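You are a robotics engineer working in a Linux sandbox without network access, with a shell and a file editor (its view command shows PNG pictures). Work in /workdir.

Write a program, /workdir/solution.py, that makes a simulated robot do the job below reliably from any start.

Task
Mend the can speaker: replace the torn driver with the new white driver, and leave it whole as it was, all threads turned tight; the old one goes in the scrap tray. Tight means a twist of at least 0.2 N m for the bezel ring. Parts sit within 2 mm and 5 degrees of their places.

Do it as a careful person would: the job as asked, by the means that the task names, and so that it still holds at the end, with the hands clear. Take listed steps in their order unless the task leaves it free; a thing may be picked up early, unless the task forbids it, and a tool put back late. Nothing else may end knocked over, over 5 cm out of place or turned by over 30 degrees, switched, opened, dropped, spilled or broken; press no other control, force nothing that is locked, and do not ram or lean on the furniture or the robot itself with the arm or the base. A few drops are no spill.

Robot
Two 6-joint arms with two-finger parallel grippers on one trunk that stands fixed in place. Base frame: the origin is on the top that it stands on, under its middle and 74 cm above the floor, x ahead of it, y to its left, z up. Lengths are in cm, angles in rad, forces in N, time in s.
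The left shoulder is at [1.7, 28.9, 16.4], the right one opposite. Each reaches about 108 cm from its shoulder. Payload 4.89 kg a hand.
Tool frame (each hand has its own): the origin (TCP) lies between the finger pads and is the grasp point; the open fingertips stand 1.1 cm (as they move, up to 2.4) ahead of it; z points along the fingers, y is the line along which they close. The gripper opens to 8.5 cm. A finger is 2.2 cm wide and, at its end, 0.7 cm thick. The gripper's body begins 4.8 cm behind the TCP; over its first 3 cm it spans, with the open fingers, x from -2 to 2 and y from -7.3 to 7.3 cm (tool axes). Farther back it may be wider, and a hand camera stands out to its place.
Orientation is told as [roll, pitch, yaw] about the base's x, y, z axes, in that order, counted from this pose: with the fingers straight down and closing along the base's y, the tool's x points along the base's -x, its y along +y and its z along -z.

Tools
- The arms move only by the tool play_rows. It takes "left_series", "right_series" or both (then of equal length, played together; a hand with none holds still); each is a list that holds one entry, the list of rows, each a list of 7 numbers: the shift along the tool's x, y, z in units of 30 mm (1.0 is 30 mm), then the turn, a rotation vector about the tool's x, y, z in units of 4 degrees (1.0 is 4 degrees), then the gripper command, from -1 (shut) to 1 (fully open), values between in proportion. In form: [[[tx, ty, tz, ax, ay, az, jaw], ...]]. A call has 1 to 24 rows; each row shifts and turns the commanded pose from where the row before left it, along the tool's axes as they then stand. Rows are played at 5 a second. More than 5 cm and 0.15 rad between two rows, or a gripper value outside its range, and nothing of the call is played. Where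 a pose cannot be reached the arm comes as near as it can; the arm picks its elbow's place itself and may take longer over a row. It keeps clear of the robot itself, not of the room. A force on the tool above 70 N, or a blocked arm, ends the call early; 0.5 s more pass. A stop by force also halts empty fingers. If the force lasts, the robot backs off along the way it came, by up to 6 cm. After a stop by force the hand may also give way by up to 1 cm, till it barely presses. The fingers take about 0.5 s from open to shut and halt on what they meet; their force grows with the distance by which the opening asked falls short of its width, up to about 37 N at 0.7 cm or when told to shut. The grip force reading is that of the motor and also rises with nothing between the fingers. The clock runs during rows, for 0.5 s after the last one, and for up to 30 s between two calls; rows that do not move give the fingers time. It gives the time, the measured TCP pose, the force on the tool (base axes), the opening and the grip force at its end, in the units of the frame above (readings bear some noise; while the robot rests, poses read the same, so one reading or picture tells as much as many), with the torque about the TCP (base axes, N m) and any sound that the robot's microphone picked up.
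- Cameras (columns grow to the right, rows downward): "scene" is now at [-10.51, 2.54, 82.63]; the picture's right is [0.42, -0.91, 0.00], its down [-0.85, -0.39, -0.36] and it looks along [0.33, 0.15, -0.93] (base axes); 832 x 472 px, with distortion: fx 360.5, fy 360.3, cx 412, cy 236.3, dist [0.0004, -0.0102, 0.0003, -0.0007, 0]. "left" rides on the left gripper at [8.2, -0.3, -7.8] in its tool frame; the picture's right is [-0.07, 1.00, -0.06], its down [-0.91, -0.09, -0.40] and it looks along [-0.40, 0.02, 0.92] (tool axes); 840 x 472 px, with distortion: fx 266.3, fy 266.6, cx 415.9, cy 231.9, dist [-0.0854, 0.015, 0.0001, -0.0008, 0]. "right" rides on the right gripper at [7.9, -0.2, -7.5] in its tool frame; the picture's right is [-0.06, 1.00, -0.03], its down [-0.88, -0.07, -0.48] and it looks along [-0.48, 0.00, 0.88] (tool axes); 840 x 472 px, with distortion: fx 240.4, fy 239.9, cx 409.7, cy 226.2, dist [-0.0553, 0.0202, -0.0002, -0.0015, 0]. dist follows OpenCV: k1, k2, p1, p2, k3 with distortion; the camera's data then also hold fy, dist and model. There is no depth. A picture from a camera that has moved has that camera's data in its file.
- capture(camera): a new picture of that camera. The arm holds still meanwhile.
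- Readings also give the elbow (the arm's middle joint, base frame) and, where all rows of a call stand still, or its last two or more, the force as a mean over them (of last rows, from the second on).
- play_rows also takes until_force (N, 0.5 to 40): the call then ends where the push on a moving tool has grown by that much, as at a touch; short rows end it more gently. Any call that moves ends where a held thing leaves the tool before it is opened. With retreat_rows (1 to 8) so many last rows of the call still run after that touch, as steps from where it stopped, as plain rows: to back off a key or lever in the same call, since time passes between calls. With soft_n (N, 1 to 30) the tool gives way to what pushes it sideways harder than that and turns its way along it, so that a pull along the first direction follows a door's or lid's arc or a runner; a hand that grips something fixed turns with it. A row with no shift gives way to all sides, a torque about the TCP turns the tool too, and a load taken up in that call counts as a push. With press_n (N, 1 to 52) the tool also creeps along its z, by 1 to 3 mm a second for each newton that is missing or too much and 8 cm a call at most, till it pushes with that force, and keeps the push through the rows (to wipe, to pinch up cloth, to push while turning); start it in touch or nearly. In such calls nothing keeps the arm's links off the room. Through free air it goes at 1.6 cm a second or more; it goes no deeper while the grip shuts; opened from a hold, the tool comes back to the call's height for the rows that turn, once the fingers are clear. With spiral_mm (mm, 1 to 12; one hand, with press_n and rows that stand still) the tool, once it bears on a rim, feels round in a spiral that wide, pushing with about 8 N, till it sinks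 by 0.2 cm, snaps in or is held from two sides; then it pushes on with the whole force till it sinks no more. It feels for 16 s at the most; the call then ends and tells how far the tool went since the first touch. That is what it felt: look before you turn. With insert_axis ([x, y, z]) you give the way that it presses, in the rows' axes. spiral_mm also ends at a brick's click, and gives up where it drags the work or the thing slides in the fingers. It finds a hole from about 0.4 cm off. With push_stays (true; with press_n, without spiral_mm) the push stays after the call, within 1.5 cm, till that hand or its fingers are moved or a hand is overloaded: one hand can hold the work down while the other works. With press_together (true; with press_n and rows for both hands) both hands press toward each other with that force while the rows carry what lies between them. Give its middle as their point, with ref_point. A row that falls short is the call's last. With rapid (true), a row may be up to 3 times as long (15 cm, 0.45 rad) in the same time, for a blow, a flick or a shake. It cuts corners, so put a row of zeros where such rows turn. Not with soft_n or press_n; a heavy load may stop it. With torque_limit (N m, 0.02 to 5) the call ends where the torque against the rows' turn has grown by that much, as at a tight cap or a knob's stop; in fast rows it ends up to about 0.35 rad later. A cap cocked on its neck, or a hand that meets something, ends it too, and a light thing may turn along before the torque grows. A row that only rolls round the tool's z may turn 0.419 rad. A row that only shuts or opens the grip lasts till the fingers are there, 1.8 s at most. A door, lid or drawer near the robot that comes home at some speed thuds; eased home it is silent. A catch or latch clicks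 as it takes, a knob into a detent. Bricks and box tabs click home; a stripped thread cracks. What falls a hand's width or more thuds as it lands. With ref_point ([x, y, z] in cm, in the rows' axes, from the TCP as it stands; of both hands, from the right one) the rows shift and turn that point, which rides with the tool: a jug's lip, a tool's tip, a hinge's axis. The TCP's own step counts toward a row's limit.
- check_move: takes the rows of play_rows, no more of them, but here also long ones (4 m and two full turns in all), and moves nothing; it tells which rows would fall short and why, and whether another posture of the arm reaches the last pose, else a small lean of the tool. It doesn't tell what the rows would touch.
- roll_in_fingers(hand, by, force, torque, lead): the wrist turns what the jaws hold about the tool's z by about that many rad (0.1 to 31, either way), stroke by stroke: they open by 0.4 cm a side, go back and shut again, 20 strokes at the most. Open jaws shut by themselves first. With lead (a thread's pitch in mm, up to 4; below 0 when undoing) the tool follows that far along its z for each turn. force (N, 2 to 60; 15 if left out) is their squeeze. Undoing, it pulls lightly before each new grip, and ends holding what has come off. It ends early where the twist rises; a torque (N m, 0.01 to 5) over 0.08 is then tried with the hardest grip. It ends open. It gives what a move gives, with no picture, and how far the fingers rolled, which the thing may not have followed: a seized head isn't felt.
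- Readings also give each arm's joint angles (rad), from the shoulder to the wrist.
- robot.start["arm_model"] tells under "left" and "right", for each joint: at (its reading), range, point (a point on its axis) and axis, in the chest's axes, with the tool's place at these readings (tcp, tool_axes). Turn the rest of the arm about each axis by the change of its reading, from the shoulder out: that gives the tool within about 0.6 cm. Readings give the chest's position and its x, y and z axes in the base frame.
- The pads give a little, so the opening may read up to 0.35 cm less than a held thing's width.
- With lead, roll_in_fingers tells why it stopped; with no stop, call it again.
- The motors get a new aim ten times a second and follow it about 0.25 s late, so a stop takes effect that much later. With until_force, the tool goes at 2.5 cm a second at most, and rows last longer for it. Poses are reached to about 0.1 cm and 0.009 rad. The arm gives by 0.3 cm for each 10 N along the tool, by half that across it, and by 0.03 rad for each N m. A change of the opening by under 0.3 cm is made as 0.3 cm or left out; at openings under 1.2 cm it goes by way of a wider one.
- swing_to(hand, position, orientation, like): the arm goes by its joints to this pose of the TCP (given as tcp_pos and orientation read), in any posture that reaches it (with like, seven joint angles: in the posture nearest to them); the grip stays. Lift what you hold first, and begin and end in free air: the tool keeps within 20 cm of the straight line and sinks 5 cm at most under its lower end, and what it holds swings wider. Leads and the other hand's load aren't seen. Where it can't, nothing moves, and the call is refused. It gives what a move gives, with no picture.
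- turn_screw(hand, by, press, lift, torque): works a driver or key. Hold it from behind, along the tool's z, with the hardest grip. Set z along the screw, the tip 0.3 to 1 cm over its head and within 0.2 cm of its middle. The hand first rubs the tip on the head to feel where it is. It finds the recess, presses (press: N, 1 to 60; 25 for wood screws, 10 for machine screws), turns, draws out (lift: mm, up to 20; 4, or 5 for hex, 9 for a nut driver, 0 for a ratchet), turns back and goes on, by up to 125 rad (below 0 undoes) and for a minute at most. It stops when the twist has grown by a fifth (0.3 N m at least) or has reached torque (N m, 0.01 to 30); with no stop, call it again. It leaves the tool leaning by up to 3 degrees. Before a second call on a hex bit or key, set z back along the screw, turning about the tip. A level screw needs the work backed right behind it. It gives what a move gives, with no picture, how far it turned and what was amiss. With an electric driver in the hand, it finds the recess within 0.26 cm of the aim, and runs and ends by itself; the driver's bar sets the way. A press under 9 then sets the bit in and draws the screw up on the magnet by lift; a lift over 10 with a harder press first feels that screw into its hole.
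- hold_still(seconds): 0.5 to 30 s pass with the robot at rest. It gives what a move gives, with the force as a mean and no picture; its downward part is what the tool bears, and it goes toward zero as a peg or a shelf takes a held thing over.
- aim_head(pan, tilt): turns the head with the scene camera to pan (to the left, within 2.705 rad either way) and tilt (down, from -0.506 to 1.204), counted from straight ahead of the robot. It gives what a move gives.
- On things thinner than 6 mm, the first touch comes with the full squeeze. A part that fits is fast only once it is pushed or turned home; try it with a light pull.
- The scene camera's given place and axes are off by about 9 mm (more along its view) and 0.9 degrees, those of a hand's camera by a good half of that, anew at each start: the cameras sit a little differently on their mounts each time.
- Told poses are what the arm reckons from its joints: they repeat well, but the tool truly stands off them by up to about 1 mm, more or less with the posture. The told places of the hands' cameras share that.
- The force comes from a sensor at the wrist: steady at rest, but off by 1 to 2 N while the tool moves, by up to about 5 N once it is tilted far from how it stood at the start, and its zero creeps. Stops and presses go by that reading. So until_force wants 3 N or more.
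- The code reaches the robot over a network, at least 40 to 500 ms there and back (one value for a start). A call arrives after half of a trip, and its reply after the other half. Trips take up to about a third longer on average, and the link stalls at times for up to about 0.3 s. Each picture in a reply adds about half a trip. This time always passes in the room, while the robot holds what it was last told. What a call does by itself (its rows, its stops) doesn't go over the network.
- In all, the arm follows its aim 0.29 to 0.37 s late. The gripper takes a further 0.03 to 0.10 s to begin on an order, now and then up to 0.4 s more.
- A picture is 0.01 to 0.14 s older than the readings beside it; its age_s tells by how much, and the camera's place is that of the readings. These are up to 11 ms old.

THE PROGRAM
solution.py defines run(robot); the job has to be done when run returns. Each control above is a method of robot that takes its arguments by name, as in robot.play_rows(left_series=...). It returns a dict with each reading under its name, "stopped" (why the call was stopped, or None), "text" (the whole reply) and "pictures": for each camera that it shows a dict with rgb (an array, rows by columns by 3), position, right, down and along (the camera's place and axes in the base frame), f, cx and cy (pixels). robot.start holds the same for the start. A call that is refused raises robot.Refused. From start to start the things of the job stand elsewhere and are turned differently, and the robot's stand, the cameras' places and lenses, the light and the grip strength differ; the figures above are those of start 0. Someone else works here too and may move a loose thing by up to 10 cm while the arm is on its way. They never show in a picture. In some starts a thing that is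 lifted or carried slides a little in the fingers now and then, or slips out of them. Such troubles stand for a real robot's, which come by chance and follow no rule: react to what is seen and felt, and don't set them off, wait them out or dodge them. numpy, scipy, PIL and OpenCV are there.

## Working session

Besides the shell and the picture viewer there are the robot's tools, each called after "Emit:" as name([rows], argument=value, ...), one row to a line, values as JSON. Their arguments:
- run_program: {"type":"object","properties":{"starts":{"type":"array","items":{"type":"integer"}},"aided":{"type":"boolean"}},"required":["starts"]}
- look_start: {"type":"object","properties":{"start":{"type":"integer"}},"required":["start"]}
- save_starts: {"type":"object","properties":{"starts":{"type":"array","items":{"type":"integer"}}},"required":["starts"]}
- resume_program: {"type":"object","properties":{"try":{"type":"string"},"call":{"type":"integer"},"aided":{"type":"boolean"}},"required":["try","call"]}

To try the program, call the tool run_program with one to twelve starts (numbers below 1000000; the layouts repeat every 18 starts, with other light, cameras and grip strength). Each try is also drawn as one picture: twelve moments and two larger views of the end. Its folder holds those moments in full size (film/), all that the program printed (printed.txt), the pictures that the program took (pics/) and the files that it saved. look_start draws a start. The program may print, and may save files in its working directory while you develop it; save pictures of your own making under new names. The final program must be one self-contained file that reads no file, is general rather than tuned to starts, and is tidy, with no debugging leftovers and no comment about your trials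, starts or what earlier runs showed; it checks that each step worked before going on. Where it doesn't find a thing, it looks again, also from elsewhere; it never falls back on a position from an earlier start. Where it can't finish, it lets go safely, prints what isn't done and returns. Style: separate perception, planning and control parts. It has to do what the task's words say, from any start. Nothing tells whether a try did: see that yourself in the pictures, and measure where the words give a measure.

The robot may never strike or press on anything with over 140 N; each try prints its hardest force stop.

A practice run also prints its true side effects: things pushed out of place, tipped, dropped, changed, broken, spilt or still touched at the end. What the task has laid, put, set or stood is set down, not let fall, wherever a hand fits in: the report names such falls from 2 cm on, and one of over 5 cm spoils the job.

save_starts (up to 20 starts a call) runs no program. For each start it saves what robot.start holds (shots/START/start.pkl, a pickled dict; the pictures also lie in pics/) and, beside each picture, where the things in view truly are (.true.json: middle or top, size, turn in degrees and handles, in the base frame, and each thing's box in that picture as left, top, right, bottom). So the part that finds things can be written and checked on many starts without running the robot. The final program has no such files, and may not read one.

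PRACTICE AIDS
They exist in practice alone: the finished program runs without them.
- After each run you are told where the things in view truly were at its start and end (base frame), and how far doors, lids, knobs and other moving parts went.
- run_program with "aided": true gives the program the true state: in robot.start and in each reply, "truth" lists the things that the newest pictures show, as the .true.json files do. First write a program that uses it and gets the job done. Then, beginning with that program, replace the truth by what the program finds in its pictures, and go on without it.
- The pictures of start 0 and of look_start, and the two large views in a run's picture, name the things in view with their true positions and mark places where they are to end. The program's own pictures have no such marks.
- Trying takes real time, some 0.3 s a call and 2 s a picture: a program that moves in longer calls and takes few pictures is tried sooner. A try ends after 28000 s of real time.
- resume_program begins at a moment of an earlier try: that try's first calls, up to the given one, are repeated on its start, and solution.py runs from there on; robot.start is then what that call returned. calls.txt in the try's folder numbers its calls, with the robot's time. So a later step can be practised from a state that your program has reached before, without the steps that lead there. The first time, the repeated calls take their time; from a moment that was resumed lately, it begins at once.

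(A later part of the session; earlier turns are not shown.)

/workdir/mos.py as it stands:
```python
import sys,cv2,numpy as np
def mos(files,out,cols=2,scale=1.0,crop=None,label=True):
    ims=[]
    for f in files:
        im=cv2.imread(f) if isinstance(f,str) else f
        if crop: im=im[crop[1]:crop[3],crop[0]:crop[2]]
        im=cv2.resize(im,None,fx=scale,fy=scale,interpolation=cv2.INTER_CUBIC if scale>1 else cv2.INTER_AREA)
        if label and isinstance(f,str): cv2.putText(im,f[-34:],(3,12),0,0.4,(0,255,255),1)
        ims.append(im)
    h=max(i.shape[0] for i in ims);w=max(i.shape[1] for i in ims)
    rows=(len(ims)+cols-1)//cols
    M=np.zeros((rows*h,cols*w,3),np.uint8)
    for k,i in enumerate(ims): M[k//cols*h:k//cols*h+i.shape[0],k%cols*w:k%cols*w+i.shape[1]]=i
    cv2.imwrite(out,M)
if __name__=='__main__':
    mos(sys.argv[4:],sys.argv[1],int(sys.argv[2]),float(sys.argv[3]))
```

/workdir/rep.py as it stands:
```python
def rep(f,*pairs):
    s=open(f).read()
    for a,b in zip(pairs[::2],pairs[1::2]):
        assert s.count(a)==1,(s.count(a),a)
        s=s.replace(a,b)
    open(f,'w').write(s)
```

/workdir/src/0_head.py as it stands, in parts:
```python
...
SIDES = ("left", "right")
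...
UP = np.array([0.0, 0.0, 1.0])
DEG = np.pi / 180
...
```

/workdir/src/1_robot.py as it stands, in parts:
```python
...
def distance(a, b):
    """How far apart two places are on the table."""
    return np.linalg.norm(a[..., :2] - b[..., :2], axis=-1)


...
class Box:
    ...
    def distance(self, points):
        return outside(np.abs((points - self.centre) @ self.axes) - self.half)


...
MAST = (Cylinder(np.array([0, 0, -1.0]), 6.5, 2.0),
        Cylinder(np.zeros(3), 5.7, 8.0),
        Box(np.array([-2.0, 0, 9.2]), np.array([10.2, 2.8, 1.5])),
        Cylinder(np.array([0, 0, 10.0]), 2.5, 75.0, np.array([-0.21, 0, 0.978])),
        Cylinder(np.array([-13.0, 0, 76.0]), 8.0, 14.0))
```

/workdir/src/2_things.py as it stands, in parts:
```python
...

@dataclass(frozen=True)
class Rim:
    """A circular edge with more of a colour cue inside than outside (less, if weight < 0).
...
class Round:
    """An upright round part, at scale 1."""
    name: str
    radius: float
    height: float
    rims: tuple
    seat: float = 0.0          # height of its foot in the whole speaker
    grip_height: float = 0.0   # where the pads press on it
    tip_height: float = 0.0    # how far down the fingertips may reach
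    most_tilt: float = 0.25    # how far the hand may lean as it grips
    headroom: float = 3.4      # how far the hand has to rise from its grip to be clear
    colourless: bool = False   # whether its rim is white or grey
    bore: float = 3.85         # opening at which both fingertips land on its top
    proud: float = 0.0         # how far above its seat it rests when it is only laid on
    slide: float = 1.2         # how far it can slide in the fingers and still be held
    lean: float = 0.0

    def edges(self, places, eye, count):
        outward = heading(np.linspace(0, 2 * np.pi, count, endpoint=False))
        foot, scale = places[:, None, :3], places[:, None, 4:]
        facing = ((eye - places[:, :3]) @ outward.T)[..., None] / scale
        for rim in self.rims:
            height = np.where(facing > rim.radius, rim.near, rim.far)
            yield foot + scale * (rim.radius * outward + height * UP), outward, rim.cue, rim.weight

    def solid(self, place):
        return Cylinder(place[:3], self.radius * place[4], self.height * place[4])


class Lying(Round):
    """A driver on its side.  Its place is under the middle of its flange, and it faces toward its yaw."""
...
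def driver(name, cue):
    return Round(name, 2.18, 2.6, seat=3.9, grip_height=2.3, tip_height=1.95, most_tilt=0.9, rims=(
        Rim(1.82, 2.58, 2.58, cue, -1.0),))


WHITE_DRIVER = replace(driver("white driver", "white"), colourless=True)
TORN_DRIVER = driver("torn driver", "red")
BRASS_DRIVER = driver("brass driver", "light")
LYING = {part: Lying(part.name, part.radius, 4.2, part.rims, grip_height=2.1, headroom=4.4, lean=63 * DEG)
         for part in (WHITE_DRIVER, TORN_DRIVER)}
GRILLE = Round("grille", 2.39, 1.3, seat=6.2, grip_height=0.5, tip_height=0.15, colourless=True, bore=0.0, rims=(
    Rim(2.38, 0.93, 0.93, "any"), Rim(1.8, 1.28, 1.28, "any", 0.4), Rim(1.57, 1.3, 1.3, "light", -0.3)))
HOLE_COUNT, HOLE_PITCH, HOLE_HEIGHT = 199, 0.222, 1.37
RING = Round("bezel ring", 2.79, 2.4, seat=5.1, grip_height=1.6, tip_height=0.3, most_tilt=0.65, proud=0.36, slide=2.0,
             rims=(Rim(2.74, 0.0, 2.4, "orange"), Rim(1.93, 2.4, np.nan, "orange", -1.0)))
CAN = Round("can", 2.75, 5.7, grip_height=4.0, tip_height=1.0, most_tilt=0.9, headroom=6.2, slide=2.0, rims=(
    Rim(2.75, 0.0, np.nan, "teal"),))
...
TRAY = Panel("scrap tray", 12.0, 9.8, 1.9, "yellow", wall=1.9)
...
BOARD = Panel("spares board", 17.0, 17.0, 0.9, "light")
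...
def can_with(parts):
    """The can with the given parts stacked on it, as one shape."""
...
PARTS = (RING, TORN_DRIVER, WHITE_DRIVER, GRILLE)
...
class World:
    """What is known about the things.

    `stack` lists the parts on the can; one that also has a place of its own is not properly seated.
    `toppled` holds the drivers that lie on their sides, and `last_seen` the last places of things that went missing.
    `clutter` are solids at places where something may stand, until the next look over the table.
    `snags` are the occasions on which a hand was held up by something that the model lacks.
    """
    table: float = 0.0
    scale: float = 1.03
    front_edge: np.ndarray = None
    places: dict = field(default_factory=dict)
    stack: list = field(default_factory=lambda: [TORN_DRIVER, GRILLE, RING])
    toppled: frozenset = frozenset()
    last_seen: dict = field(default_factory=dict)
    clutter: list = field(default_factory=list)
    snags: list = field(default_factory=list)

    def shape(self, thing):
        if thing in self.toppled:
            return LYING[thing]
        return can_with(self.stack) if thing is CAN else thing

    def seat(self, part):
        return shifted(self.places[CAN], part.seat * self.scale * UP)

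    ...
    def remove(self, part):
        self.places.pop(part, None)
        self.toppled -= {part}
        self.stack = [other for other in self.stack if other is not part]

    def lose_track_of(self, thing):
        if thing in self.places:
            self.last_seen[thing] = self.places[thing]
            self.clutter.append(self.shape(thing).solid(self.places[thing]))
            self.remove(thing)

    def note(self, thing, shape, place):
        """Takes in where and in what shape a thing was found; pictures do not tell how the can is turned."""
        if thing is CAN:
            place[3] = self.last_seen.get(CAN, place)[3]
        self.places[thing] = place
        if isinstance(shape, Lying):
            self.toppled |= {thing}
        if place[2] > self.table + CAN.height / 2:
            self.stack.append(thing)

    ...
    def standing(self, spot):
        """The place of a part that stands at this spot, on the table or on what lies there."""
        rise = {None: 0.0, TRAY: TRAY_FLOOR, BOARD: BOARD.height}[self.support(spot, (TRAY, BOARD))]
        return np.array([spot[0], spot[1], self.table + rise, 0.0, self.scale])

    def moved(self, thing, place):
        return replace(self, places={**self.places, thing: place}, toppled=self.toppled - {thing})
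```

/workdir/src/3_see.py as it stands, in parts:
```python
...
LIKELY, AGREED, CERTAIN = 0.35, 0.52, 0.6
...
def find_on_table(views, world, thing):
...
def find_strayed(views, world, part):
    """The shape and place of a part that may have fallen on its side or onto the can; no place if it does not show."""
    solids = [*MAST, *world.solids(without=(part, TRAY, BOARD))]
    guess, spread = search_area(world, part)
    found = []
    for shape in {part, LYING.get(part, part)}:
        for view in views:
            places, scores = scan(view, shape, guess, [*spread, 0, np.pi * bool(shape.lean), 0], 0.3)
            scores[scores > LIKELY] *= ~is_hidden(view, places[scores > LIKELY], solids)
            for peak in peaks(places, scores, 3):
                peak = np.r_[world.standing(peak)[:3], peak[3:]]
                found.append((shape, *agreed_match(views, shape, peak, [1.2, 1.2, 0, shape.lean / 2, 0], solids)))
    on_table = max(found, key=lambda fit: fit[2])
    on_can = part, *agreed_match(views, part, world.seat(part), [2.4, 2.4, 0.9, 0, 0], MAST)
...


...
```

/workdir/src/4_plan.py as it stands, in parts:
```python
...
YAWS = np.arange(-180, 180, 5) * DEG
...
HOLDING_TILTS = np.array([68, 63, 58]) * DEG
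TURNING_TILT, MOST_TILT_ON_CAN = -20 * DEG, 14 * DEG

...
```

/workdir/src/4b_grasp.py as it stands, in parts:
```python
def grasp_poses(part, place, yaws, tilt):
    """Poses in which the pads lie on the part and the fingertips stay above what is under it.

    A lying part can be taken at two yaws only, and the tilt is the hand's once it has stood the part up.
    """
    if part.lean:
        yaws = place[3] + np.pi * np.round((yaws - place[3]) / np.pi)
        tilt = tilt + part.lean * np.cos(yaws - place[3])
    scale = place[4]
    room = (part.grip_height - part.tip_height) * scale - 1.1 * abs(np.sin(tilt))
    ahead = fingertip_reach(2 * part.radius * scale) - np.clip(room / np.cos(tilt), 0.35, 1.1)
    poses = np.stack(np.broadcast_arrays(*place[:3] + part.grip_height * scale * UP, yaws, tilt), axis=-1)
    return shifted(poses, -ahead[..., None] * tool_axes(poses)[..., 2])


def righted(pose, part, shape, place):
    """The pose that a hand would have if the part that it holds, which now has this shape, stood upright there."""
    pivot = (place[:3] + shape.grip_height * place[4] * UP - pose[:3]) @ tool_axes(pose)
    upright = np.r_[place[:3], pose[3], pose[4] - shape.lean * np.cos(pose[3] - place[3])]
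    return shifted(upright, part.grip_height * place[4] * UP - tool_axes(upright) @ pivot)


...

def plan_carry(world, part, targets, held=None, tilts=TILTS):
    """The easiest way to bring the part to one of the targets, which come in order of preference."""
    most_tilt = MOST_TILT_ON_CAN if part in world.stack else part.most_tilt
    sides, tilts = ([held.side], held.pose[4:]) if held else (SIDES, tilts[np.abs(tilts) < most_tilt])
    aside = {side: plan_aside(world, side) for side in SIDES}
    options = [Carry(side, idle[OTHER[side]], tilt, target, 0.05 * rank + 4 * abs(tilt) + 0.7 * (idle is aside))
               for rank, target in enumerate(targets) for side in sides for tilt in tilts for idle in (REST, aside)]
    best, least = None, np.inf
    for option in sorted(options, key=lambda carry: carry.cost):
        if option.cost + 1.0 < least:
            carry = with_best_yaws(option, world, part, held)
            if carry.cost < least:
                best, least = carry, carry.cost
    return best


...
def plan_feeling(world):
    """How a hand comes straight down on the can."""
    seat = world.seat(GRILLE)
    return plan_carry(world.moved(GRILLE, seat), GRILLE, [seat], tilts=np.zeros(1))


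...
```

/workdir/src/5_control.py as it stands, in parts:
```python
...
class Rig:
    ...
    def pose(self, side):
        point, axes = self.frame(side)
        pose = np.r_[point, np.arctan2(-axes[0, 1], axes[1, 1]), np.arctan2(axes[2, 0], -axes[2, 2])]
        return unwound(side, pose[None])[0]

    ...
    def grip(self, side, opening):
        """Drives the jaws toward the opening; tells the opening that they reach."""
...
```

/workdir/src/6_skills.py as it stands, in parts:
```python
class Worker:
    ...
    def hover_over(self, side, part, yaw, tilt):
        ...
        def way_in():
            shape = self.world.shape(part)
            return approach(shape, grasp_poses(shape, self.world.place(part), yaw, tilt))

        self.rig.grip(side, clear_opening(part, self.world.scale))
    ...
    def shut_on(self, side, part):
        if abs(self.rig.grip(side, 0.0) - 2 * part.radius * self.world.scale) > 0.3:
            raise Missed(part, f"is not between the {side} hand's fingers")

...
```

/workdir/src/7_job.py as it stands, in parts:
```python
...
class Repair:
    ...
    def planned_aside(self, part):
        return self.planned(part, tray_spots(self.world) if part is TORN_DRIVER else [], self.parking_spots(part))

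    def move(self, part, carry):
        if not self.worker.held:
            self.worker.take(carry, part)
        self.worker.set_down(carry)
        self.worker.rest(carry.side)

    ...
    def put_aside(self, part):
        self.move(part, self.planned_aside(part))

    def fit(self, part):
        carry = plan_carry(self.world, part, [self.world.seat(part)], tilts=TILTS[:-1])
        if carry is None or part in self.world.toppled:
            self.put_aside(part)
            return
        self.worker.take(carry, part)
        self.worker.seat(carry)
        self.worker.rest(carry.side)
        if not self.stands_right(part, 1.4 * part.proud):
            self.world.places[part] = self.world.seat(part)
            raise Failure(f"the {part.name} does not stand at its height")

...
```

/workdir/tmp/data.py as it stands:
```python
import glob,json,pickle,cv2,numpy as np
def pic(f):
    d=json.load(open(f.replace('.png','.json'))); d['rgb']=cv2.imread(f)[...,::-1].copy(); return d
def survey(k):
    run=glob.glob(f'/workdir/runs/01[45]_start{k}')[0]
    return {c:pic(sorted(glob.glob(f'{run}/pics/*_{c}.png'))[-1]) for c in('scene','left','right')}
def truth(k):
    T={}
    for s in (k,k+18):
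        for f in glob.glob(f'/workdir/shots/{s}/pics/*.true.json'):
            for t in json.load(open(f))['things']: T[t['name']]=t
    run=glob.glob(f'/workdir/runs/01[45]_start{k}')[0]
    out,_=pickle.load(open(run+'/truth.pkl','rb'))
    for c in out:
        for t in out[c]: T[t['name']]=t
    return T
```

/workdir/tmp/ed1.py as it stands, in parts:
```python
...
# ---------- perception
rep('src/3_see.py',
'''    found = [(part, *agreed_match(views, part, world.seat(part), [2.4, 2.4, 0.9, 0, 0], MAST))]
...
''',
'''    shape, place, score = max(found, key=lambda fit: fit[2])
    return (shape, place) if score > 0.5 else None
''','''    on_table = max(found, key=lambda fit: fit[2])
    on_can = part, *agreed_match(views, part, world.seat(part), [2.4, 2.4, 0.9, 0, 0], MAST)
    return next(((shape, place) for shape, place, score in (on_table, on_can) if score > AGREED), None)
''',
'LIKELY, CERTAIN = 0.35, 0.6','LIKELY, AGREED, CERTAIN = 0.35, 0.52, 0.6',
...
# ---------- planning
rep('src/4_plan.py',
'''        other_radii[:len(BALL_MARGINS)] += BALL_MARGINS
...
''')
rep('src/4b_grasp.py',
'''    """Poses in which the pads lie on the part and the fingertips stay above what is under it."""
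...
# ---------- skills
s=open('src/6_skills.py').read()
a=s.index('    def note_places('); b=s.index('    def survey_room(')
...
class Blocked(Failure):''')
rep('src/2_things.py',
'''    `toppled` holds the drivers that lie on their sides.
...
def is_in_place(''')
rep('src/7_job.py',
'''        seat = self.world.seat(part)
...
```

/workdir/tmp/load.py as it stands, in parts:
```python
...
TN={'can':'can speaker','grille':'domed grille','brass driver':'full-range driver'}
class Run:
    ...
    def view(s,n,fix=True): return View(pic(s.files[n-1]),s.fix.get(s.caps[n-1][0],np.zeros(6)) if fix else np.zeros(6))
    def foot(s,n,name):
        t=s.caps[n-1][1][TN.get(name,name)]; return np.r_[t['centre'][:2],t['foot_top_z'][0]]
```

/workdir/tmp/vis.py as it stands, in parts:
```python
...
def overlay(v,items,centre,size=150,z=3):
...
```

```bash
cd /workdir && cat tmp/vis.py tmp/mos.py && cat > tmp/t10.py <<'EOF'
exec(open('tmp/load.py').read())
ims=[]
for run,n,m,name in (('039_start150',49,8,'white driver'),('039_start158',36,8,'torn driver'),('037_start142',40,8,'white driver')):
    r=Run(run); t=r.foot(n,name); print(r.caps[n-1][1][name])
    for i in range(m): ims.append(overlay(r.view(n+i),[],t+1.3*UP,60,4))
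mos(ims,'tmp/a.png',8)
EOF
python3 tmp/t10.py; grep -n "look white\|look torn" runs/038_start14[1468]/log.txt | cut -c1-130
```

```text
import cv2,numpy as np
def overlay(v,items,centre,size=150,z=3):
    x,y=v.project(np.array(centre,float)); x=int(x);y=int(y)
    M=np.array([[z,0,-z*(x-size//2)],[0,z,-z*(y-size//2)]],float)
    im=cv2.warpAffine(np.ascontiguousarray(v.lens['rgb'][...,::-1]),M,(int(size*z),int(size*z)),flags=cv2.INTER_CUBIC)
    for shape,p in items:
        for pts,_,cue,w in shape.edges(p[None],v.eye,48):
            for a,b in zip(*v.project(pts[0])):
                if np.isfinite(a): cv2.circle(im,tuple((M@[a,b,1]*8).astype(int)),7,(0,255,0) if w>0 else (255,0,255),-1,cv2.LINE_AA,3)
    return im
runs/038_start141/log.txt:200: 432.3 #215       look torn driver pic 45 moved [0.   0.16 0.  ] err [ 0.81 -0.1   1.68] score 0.96
runs/038_start141/log.txt:219: 464.6 #233      look white driver pic 48 moved [-0.11  0.06  0.  ] err [-0.01  0.06  0.08] score 0.
runs/038_start141/log.txt:255: 537.8 #270        look white driver pic 57 moved [0. 0. 0.] err [-0.56  0.72  1.08] score 0.99
runs/038_start141/log.txt:274: 569.0 #290      look white driver pic 60 moved [-0.06  0.05  0.  ] err [-0.04  0.02  0.08] score 0.
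runs/038_start141/log.txt:280: 579.4 #296     look white driver pic 61 moved [-0.02  0.01  0.  ] err [-0.07  0.05  0.12] score 0.9
runs/038_start144/log.txt:211: 447.8 #230       look torn driver pic 45 moved [ 0.   -0.16  0.  ] err [ 0.2  -0.82  1.28] score 0.
runs/038_start144/log.txt:231: 492.8 #253      look white driver pic 48 moved [0.23 0.41 0.  ] err [-0.07 -0.09 -0.12] score 0.98
runs/038_start144/log.txt:267: 577.3 #292        look white driver pic 57 moved [0.   0.16 0.  ] err [0.39 0.74 0.88] score 0.98
runs/038_start144/log.txt:286: 622.4 #317      look white driver pic 60 moved [0.14 0.09 0.  ] err [-0.03 -0.01 -0.12] score 0.98
runs/038_start144/log.txt:292: 636.1 #326     look white driver pic 61 moved [-0.03  0.05  0.  ] err [-0.04  0.   -0.1 ] score 0.9
runs/038_start146/log.txt:173: 333.1 #190      look white driver pic 38 moved [-0.16  0.06  0.  ] err [-0.06 -0.04  0.05] score 0.
runs/038_start146/log.txt:210: 413.4 #228        look white driver pic 47 moved [-0.16 -0.32  0.  ] err [ 0.73 -0.38  0.85] score 
runs/038_start146/log.txt:229: 447.2 #252      look white driver pic 50 moved [-0.08 -0.01  0.  ] err [-0.01  0.05  0.05] score 0.
runs/038_start146/log.txt:235: 458.9 #261     look white driver pic 51 moved [-0.01 -0.07  0.  ] err [-0.08  0.03 -0.06] score 0.9
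runs/038_start148/log.txt:199: 418.3 #209       look torn driver pic 45 moved [-0.16  0.16  0.  ] err [ 0.69 -0.53  1.28] score 0.
runs/038_start148/log.txt:219: 465.3 #235      look white driver pic 48 moved [-0.05  0.16  0.  ] err [-0.05 -0.04 -0.02] score 0.
runs/038_start148/log.txt:255: 540.3 #273        look white driver pic 57 moved [-0.16  0.    0.  ] err [0.7  0.36 1.58] score 0.9
runs/038_start148/log.txt:274: 578.6 #297      look white driver pic 60 moved [-0.03 -0.05  0.  ] err [-0.01 -0.04 -0.02] score 0.
runs/038_start148/log.txt:280: 592.3 #306     look white driver pic 61 moved [-0.09 -0.05  0.  ] err [-0.05 -0.08 -0.01] score 0.9cat: tmp/mos.py: No such file or directory
python3.13: can't open file '/workdir/tmp/t10.py': [Errno 2] No such file or directory
```

View /workdir/tmp/a.png

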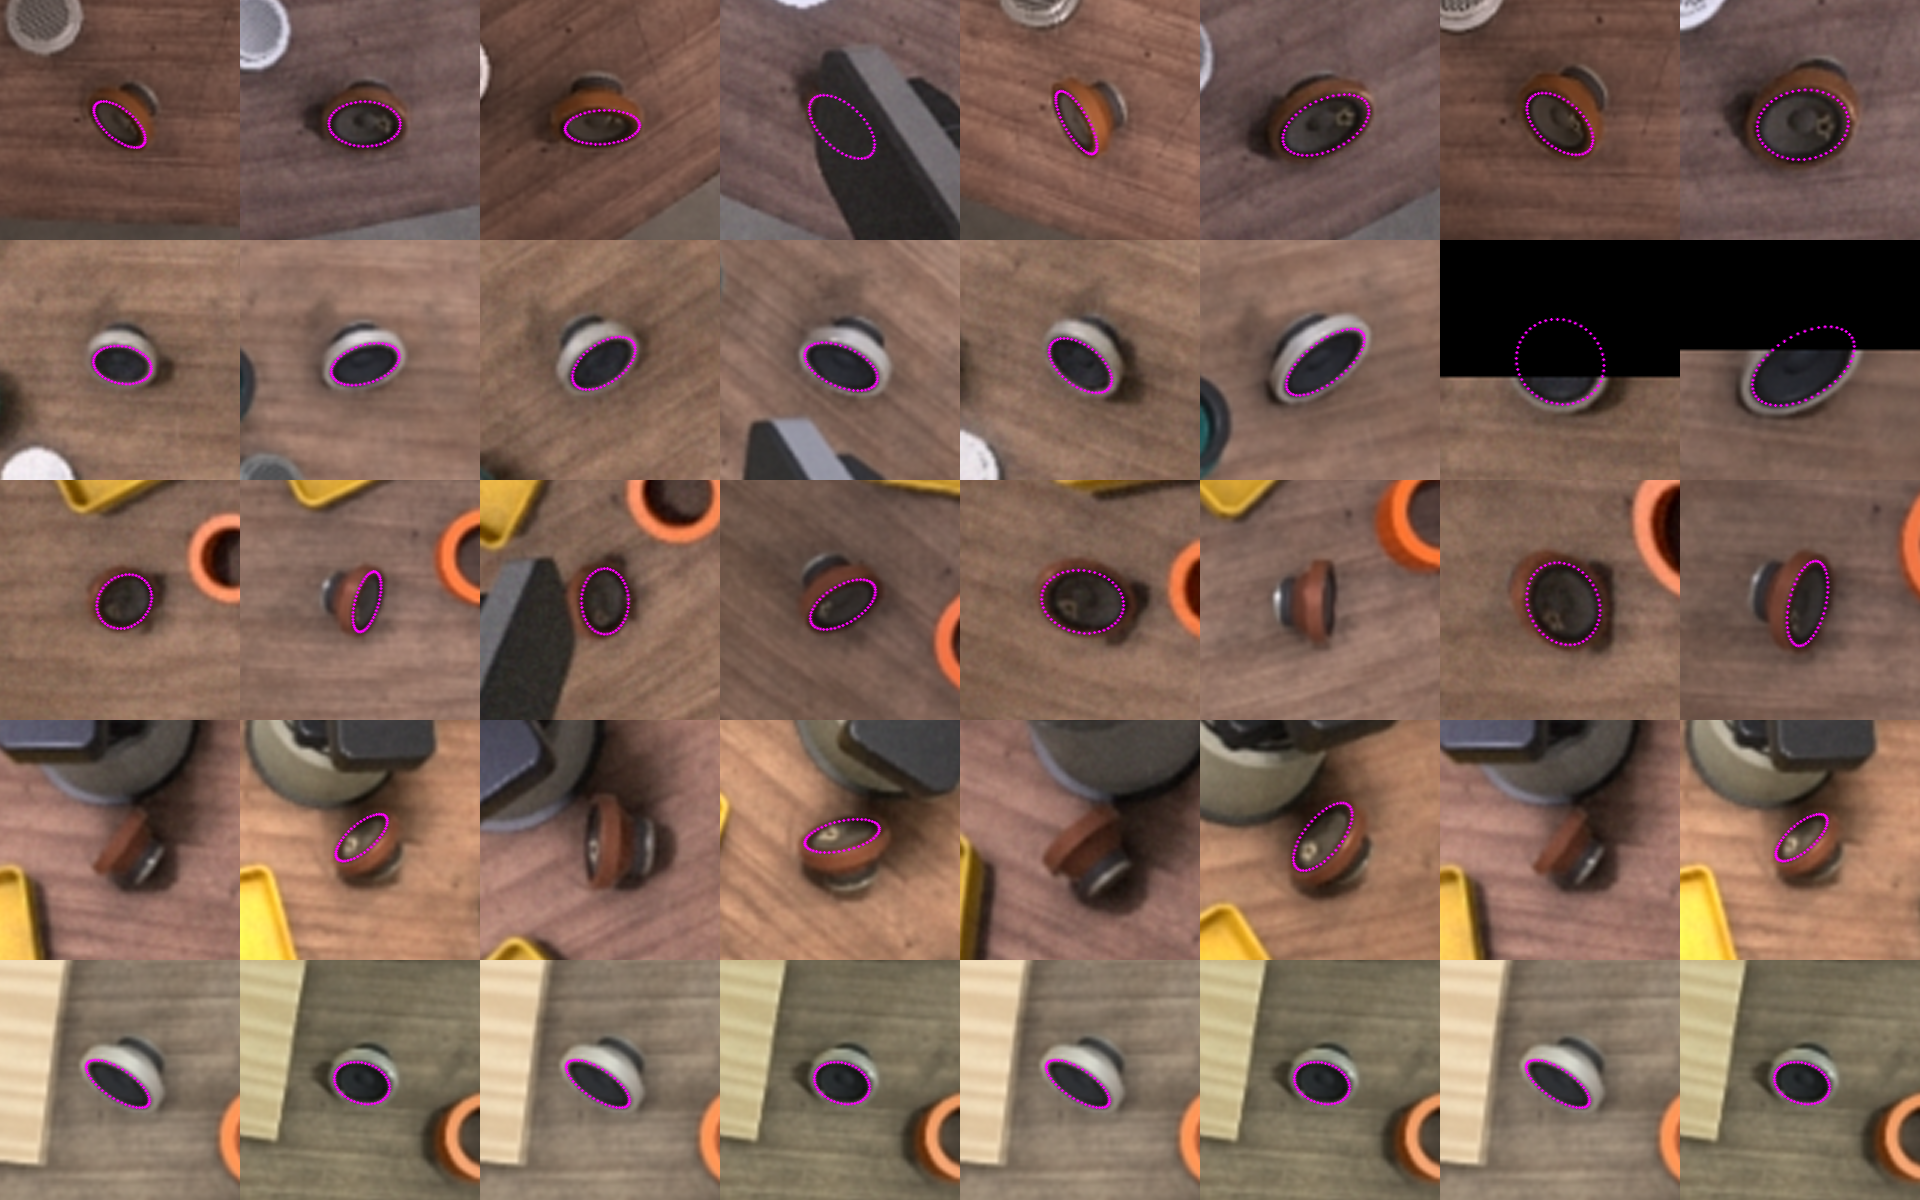

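```bash
cd /workdir && cat > tmp/t10.py <<'EOF'
exec(open('tmp/load.py').read())
ims=[]
U=Round('u',2.18,2.6,(Rim(2.18,0,.8,'red'),Rim(1.2,1.6,2.6,'red',-1)))
for run,n,m,name,sc in (('039_start150',49,8,'white driver',1.03),('039_start158',36,7,'torn driver',1.11),('037_start142',40,8,'white driver',1.11)):
    r=Run(run); t=r.foot(n,name); print(r.caps[n-1][1][name])
    for i in range(8): ims.append(overlay(r.view(n+i),[(U,np.r_[t,0,sc])]*(i%2),t+1.3*UP,60,4))
for run,n,name in (('038_start141',45,'torn driver'),('038_start141',57,'white driver'),('038_start144',45,'torn driver'),('038_start144',57,'white driver'),('038_start146',47,'white driver'),('039_start158',43,'torn driver'),('038_start148',45,'torn driver'),('038_start148',57,'white driver')):
    r=Run(run); ims.append(overlay(r.view(n),[],r.caps[n-1][1][name]['centre'],120,2))
mos(ims,'tmp/a.png',8)
EOF
python3 tmp/t10.py; ls runs/039_start158/film; cat runs/039_start158/calls.txt | sed -n 180,186p | cut -c1-200
```

```text
{'name': 'white driver', 'centre': [14.4, -10.9, 1.5], 'size': [4.4, 4.4, 2.6], 'yaw': 131.0, 'tilt': 180, 'foot_top_z': [0.2, 2.8]}
{'name': 'torn driver', 'centre': [9.6, 3.5, 1.3], 'size': [4.8, 4.8, 2.8], 'yaw': 110.0, 'tilt': 180, 'foot_top_z': [-0.2, 2.7]}
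{'name': 'white driver', 'centre': [-3.1, -17.8, 1.1], 'size': [4.8, 4.8, 2.8], 'yaw': 84.0, 'tilt': 180, 'foot_top_z': [-0.3, 2.5]}
00_0s.png
01_31s.png
02_62s.png
03_122s.png
04_155s.png
05_194s.png
06_246s.png
07_306s.png
08_381s.png
09_536s.png
10_679s.png
11_838s.png
180 381.0 s play_rows
181 382.7 s play_rows
182 384.5 s play_rows
183 386.8 s play_rows
184 388.4 s play_rows
185 388.6 s capture
186 388.9 s capture
```

View /workdir/tmp/a.png

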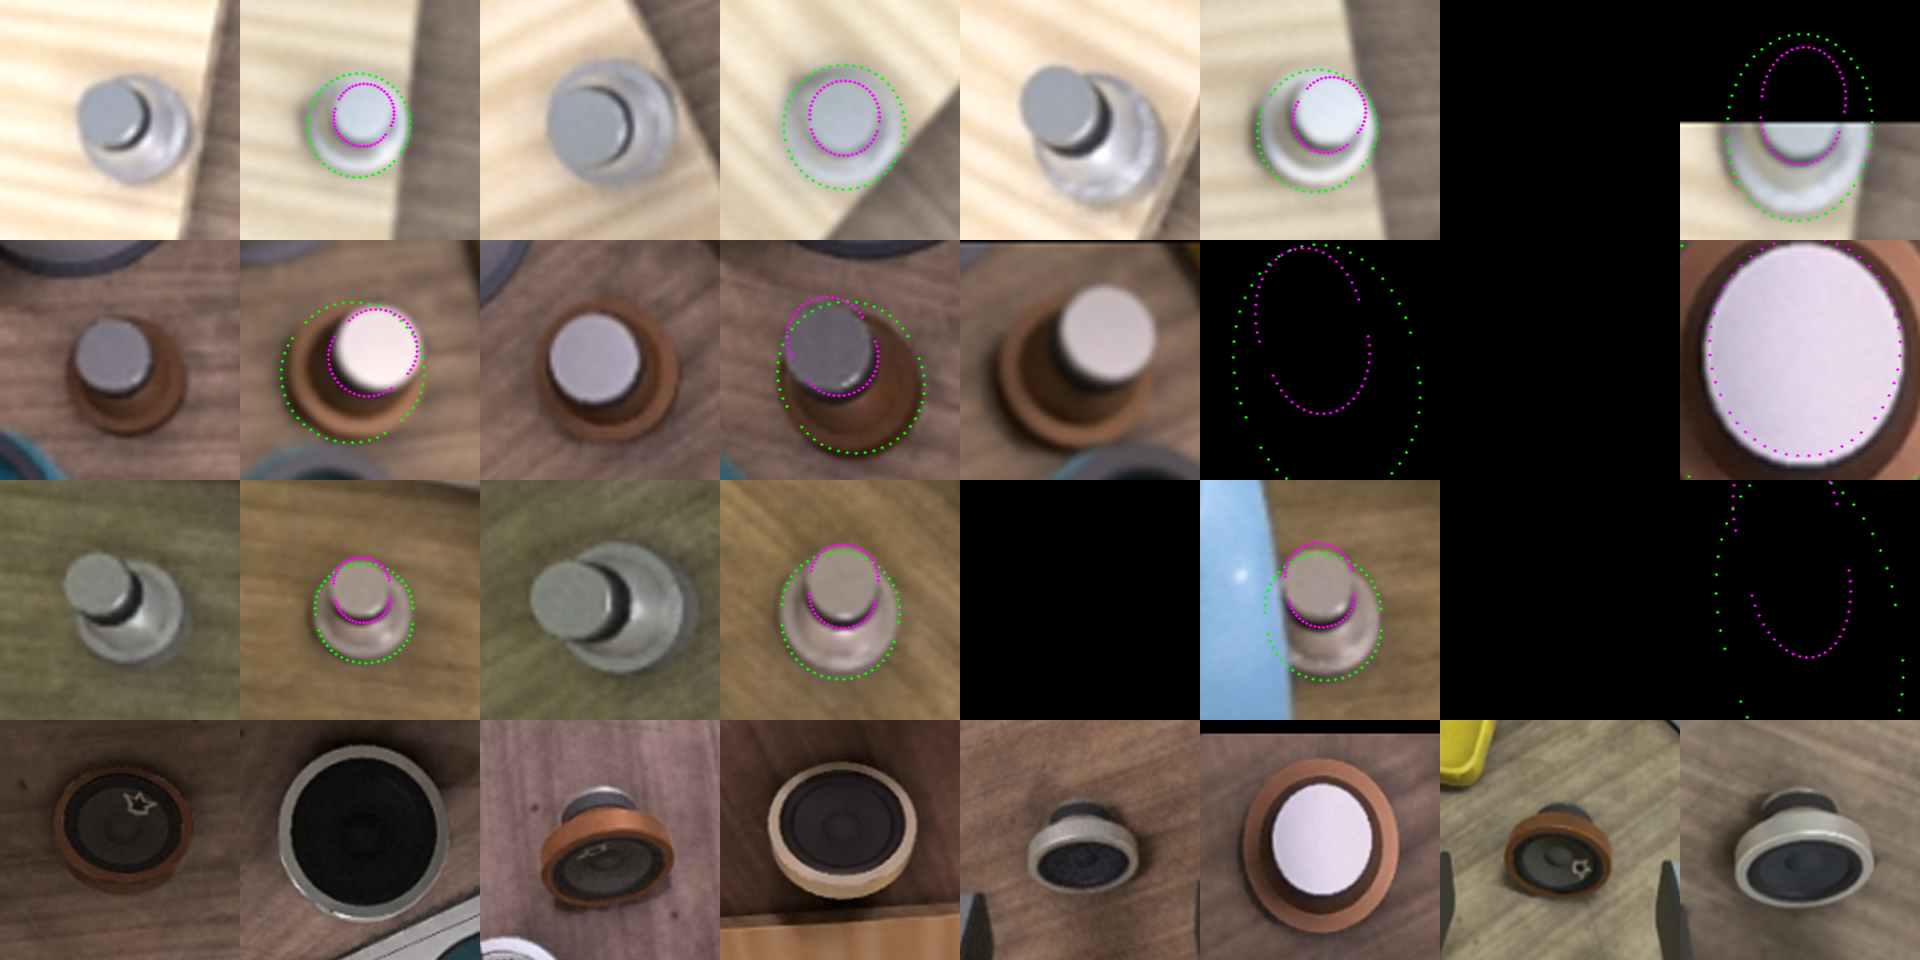

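```bash
cd /workdir && cat > tmp/ed2.py <<'EOF'
import sys; sys.path.insert(0,'/workdir')
from rep import rep
rep('src/2_things.py',
'''@dataclass(frozen=True)
class Rim:''','''TILTS = tuple(np.array([0, 12, -12, 24, -24, 35, -35, 50]) * DEG)


@dataclass(frozen=True)
class Rim:''',
'''    most_tilt: float = 0.25    # how far the hand may lean as it grips
''','''    grip_radius: float = 0.0   # its radius where the pads press, if that is not its widest
    tilts: tuple = TILTS       # those that the hand may have as it sets the part down
    turn: float = 0.0          # by how much more the hand is tilted as it takes the part up
''',
'''tip_height=1.95, most_tilt=0.9, rims=(
        Rim(1.82, 2.58, 2.58, cue, -1.0),))
''','''tip_height=1.95, rims=(Rim(1.82, 2.58, 2.58, cue, -1.0),))


def on_its_side(part):
    return Lying(part.name, part.radius, 4.2, part.rims, grip_height=2.1, headroom=4.4, lean=63 * DEG)


def on_its_face(part):
    return replace(part, grip_radius=1.24, tip_height=1.7, rims=(
        Rim(2.18, 0.1, 0.8, "any"), Rim(1.2, 2.58, 2.58, "any"), Rim(1.25, 1.7, np.nan, part.rims[0].cue, -2.0)))
''',
'''LYING = {part: Lying(part.name, part.radius, 4.2, part.rims, grip_height=2.1, headroom=4.4, lean=63 * DEG)
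         for part in (WHITE_DRIVER, TORN_DRIVER)}
''','''TOPPLED = {TORN_DRIVER: (on_its_side(TORN_DRIVER), on_its_face(TORN_DRIVER)),
           WHITE_DRIVER: (replace(on_its_side(WHITE_DRIVER), turn=63 * DEG),
                          replace(on_its_face(WHITE_DRIVER), turn=-90 * DEG, tilts=(55 * DEG, 61 * DEG, 67 * DEG)))}
''',
'''tip_height=0.15, colourless=True, bore=0.0, rims=(
    Rim(2.38,''','''tip_height=0.15, tilts=TILTS[:3], colourless=True, bore=0.0,
               rims=(Rim(2.38,''',
'most_tilt=0.65,','tilts=TILTS[:-1],',
'tip_height=1.0, most_tilt=0.9,','tip_height=1.0,',
'''`toppled` holds the drivers that lie on their sides, and `last_seen` the last places of things that went missing.''',
'''`toppled` gives the shapes of parts that are not upright, `last_seen` the last places of things that went missing.''',
'toppled: frozenset = frozenset()','toppled: dict = field(default_factory=dict)',
'''        if thing in self.toppled:
            return LYING[thing]
        return can_with(self.stack) if thing is CAN else thing
''','''        return can_with(self.stack) if thing is CAN else self.toppled.get(thing, thing)
''',
'self.toppled -= {part}','self.toppled.pop(part, None)',
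'''        if isinstance(shape, Lying):
            self.toppled |= {thing}
''','''        if shape is not thing:
            self.toppled[thing] = shape
''',
'''        return replace(self, places={**self.places, thing: place}, toppled=self.toppled - {thing})
''','''        """The world with the thing upright at the given place."""
        toppled = {part: shape for part, shape in self.toppled.items() if part is not thing}
        return replace(self, places={**self.places, thing: place}, toppled=toppled)
''')
rep('src/3_see.py','{part, LYING.get(part, part)}','(part, *TOPPLED.get(part, ()))',
'''    on_table = max(found, key=lambda fit: fit[2])
    on_can = part, *agreed_match(views, part, world.seat(part), [2.4, 2.4, 0.9, 0, 0], MAST)
    return next(((shape, place) for shape, place, score in (on_table, on_can) if score > AGREED), (part, None))
''','''    shape, place, score = max(found, key=lambda fit: fit[2])
    if score > AGREED:
        return shape, place
    place, score = agreed_match(views, part, world.seat(part), [2.4, 2.4, 0.9, 0, 0], MAST)
    return part, place if score > CERTAIN else None
''','may have fallen on its side or onto the can','may have fallen over or onto the can')
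rep('src/4_plan.py','''TILTS = np.array([0, 12, -12, 24, -24, 35, -35, 50]) * DEG
''','','TURNING_TILT, MOST_TILT_ON_CAN = -20 * DEG, 14 * DEG','TURNING_TILT, MOST_TILT_OFF_CAN, MOST_TILT_ONTO_CAN = -20 * DEG, 14 * DEG, 40 * DEG')
rep('src/4b_grasp.py',
'''    A lying part can be taken at two yaws only, and the tilt is the hand's once it has stood the part up.
    """
    if part.lean:
        yaws = place[3] + np.pi * np.round((yaws - place[3]) / np.pi)
        tilt = tilt + part.lean * np.cos(yaws - place[3])
    scale = place[4]
''','''    The tilt is that in which the hand will set the part down.  A lying part can be taken at two yaws only.
    """
    if part.lean:
        yaws = place[3] + np.pi * np.round((yaws - place[3]) / np.pi)
    scale, tilt = place[4], tilt + turn_at(part, place, yaws)
''',
'''def grasp_poses(''','''def turn_at(shape, place, yaws):
    return shape.turn * np.cos(yaws - place[3]) if shape.lean else shape.turn


def grasp_poses(''',
'''    """The pose that a hand would have if the part that it holds, which now has this shape, stood upright there."""''',
'''    """The pose of a hand that took a part in this shape, once it has turned it to be set down there."""''',
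'pose[4] - shape.lean * np.cos(pose[3] - place[3])]','pose[4] - turn_at(shape, place, pose[3])]',
'held=None, tilts=TILTS):','held=None, most_tilt=np.inf):',
'''    most_tilt = MOST_TILT_ON_CAN if part in world.stack else part.most_tilt
    sides, tilts = ([held.side], held.pose[4:]) if held else (SIDES, tilts[np.abs(tilts) < most_tilt])
''','''    most_tilt = min(most_tilt, MOST_TILT_OFF_CAN) if part in world.stack else most_tilt
    tilts = [tilt for tilt in world.shape(part).tilts if abs(tilt) <= most_tilt]
    sides, tilts = ([held.side], held.pose[4:]) if held else (SIDES, tilts)
''','tilts=np.zeros(1))','most_tilt=0.0)')
rep('src/6_skills.py',
'''        if abs(self.rig.grip(side, 0.0) - 2 * part.radius * self.world.scale) > 0.3:
''','''        shape = self.world.shape(part)
        if abs(self.rig.grip(side, 0.0) - 2 * (shape.grip_radius or shape.radius) * self.world.scale) > 0.3:
''')
rep('src/7_job.py','tilts=TILTS[:-1])','most_tilt=MOST_TILT_ONTO_CAN)',
'''        self.move(part, self.planned_aside(part))
''','''        was_toppled = part in self.world.toppled
        self.move(part, self.planned_aside(part))
        if was_toppled:
            self.world.lose_track_of(part)
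''')
EOF
python3 tmp/ed2.py && ./build.sh log && cat > tmp/t9.py <<'EOF'
exec(open('tmp/load.py').read())
def world_at(r,n,skip):
    g=[x for x in r.looks if x['name']=='can' and x['n']<n][-1]['guess']; w=World(g[2],g[4],stack=[]); V=[r.view(n),r.view(n+1)]
    for th in (TRAY,BOARD): w.places[th]=find_on_table(V,w,th)
    w.places={a:b for a,b in w.places.items() if b is not None}
    for th in (CAN,*PARTS):
        if th is not skip: w.places[th]=w.standing(r.foot(n,th.name))
    return w
_am=agreed_match; F=[]
def kind(s): return 'side' if s.lean else 'face' if s.grip_radius else 'up'
def agreed_match(*a): x=_am(*a); F.append((x[1],kind(a[1]),x[0])); return x
ims=[]; D=(TORN_DRIVER,WHITE_DRIVER)
CASES=(('039_start150',49,8,D),('039_start158',36,7,D),('037_start142',40,8,D),('037_start144',37,8,D),('037_start146',45,8,D),('037_start147',37,6,D),('038_start141',37,8,D),('038_start148',49,8,D))
for s,n,m,parts in CASES[int(sys.argv[1])::2]:
    r=Run(s); V=[r.view(n+i) for i in range(m)]
    for part in parts:
        w=world_at(r,n,part); t=r.foot(n,part.name); F.clear(); t0=time.time(); w.last_seen[part]=t+[4,3,0]; f=find_strayed(V,w,part)
        top=lambda c:max([x[0] for x in F if c(x)],default=0)
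        print(s[-3:],part.name[:5],r.caps[n-1][1][TN.get(part.name,part.name)]['tilt'],f[1] is not None and (kind(f[0]),(f[1][:2]-t[:2])),*['%s %.2f/%.2f'%(k,top(lambda x:x[1]==k and distance(x[2],t)<3),top(lambda x:x[1]==k and distance(x[2],t)>3)) for k in ('up','side','face')],'%.0fs'%(time.time()-t0))
EOF
export OMP_NUM_THREADS=1; python3 tmp/t9.py 0 > tmp/o1 & python3 tmp/t9.py 1; wait; cat tmp/o1
```

```text
1907 solution.py
158 torn  180 ('face', array([0.2, 0. ])) up 0.29/0.23 side 0.45/0.33 face 0.88/0.32 14s
158 white 0 ('up', array([0.3, 0.1])) up 0.78/0.33 side 0.37/0.35 face 0.52/0.24 15s
144 torn  63 ('side', array([ 0.8, -0.4])) up 0.43/0.32 side 0.79/0.39 face 0.53/0.26 19s
144 white 0 ('up', array([0.2, 0.1])) up 0.89/0.26 side 0.57/0.26 face 0.54/0.25 19s
147 torn  63 ('side', array([-0.5, -0.6])) up 0.27/0.41 side 0.54/0.37 face 0.31/0.27 15s
147 white 0 ('up', array([0. , 0.1])) up 0.94/0.42 side 0.66/0.39 face 0.65/0.37 14s
148 torn  0 ('up', array([ 0.2, -0.1])) up 0.83/0.28 side 0.73/0.32 face 0.63/0.25 19s
148 white 63 ('side', array([0.9, 0.4])) up 0.37/0.35 side 0.84/0.44 face 0.44/0.26 19s
150 torn  0 ('up', array([0., 0.])) up 0.92/0.30 side 0.71/0.35 face 0.75/0.28 18s
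150 white 180 ('face', array([0.1, 0.1])) up 0.00/0.29 side 0.00/0.34 face 0.77/0.14 18s
142 torn  0 ('up', array([ 0.1, -0.1])) up 0.90/0.30 side 0.74/0.34 face 0.72/0.26 22s
142 white 180 ('face', array([0.2, 0. ])) up 0.00/0.31 side 0.32/0.44 face 0.83/0.25 19s
146 torn  63 ('side', array([0.4, 0.7])) up 0.64/0.53 side 0.76/0.50 face 0.60/0.49 19s
146 white 63 ('side', array([ 0.9, -0. ])) up 0.42/0.35 side 0.84/0.37 face 0.49/0.30 18s
141 torn  63 ('side', array([ 0.8, -0.2])) up 0.00/0.62 side 0.68/0.58 face 0.54/0.52 21s
141 white 0 ('up', array([0. , 0.1])) up 0.99/0.49 side 0.85/0.61 face 0.67/0.44 19s
```

Emit:
run_program(starts=[150,158], aided=true)

```text
start 150: the program ran to its end; ended at 662 s after 385 calls; force stops 0; side effects: none; picture: runs/040_start150/film.png
truly, at the start (base frame, cm): can speaker middle [10.3, 5.4, 2.3], turned 35.0 degrees; white driver middle [3.5, -18.9, 1.5], turned -48.0 degrees; domed grille middle [10.3, 5.4, 6.3], turned 35.0 degrees; bezel ring middle [10.3, 5.4, 5.7], turned 35.0 degrees; scrap top [14.5, 19.3, -0.2], turned 79.0 degrees
truly, at the end (base frame, cm): can speaker middle [10.3, 5.3, 2.3], turned 36.0 degrees; domed grille middle [10.2, 5.3, 6.3], turned 35.0 degrees; bezel ring middle [10.3, 5.3, 5.7], turned 167.0 degrees; torn driver middle [14.2, 16.8, 1.1], turned 36.0 degrees; scrap top [14.5, 19.3, -0.2], turned 79.0 degrees; scrap tray middle [14.5, 19.3, 0.3], turned 79.0 degrees; spares board middle [12.2, -17.5, -0.2], turned 88.0 degrees
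The speaker is mended.

start 158: the program ran to its end; ended at 971 s after 485 calls; force stops 0; side effects: none; picture: runs/040_start158/film.png
truly, at the start (base frame, cm): can speaker middle [10.4, 1.4, 3.0], turned 98.0 degrees; white driver middle [4.7, -25.7, 2.1], turned -9.0 degrees; domed grille middle [10.4, 1.4, 7.4], turned 98.0 degrees; bezel ring middle [10.4, 1.4, 6.8], turned 98.0 degrees; scrap top [6.6, 15.4, 0.2], turned 101.0 degrees
truly, at the end (base frame, cm): can speaker middle [10.4, 1.4, 3.0], turned 85.0 degrees; domed grille middle [10.4, 1.4, 7.4], turned 86.0 degrees; bezel ring middle [10.4, 1.4, 6.8], turned 69.0 degrees; torn driver middle [6.6, 15.4, 1.6], turned -123.0 degrees; scrap top [6.6, 15.4, 0.2], turned 101.0 degrees; spares board middle [12.0, -25.6, 0.3], turned 98.0 degrees; scrap tray middle [6.6, 15.4, 0.8], turned 101.0 degrees
Trouble: there is no room for both hands at the can
Trouble: the left hand was held up (stopped in row 5 (left hand): the held thing left the tool; the commanded pose is now the measured one)
The speaker is mended.
```

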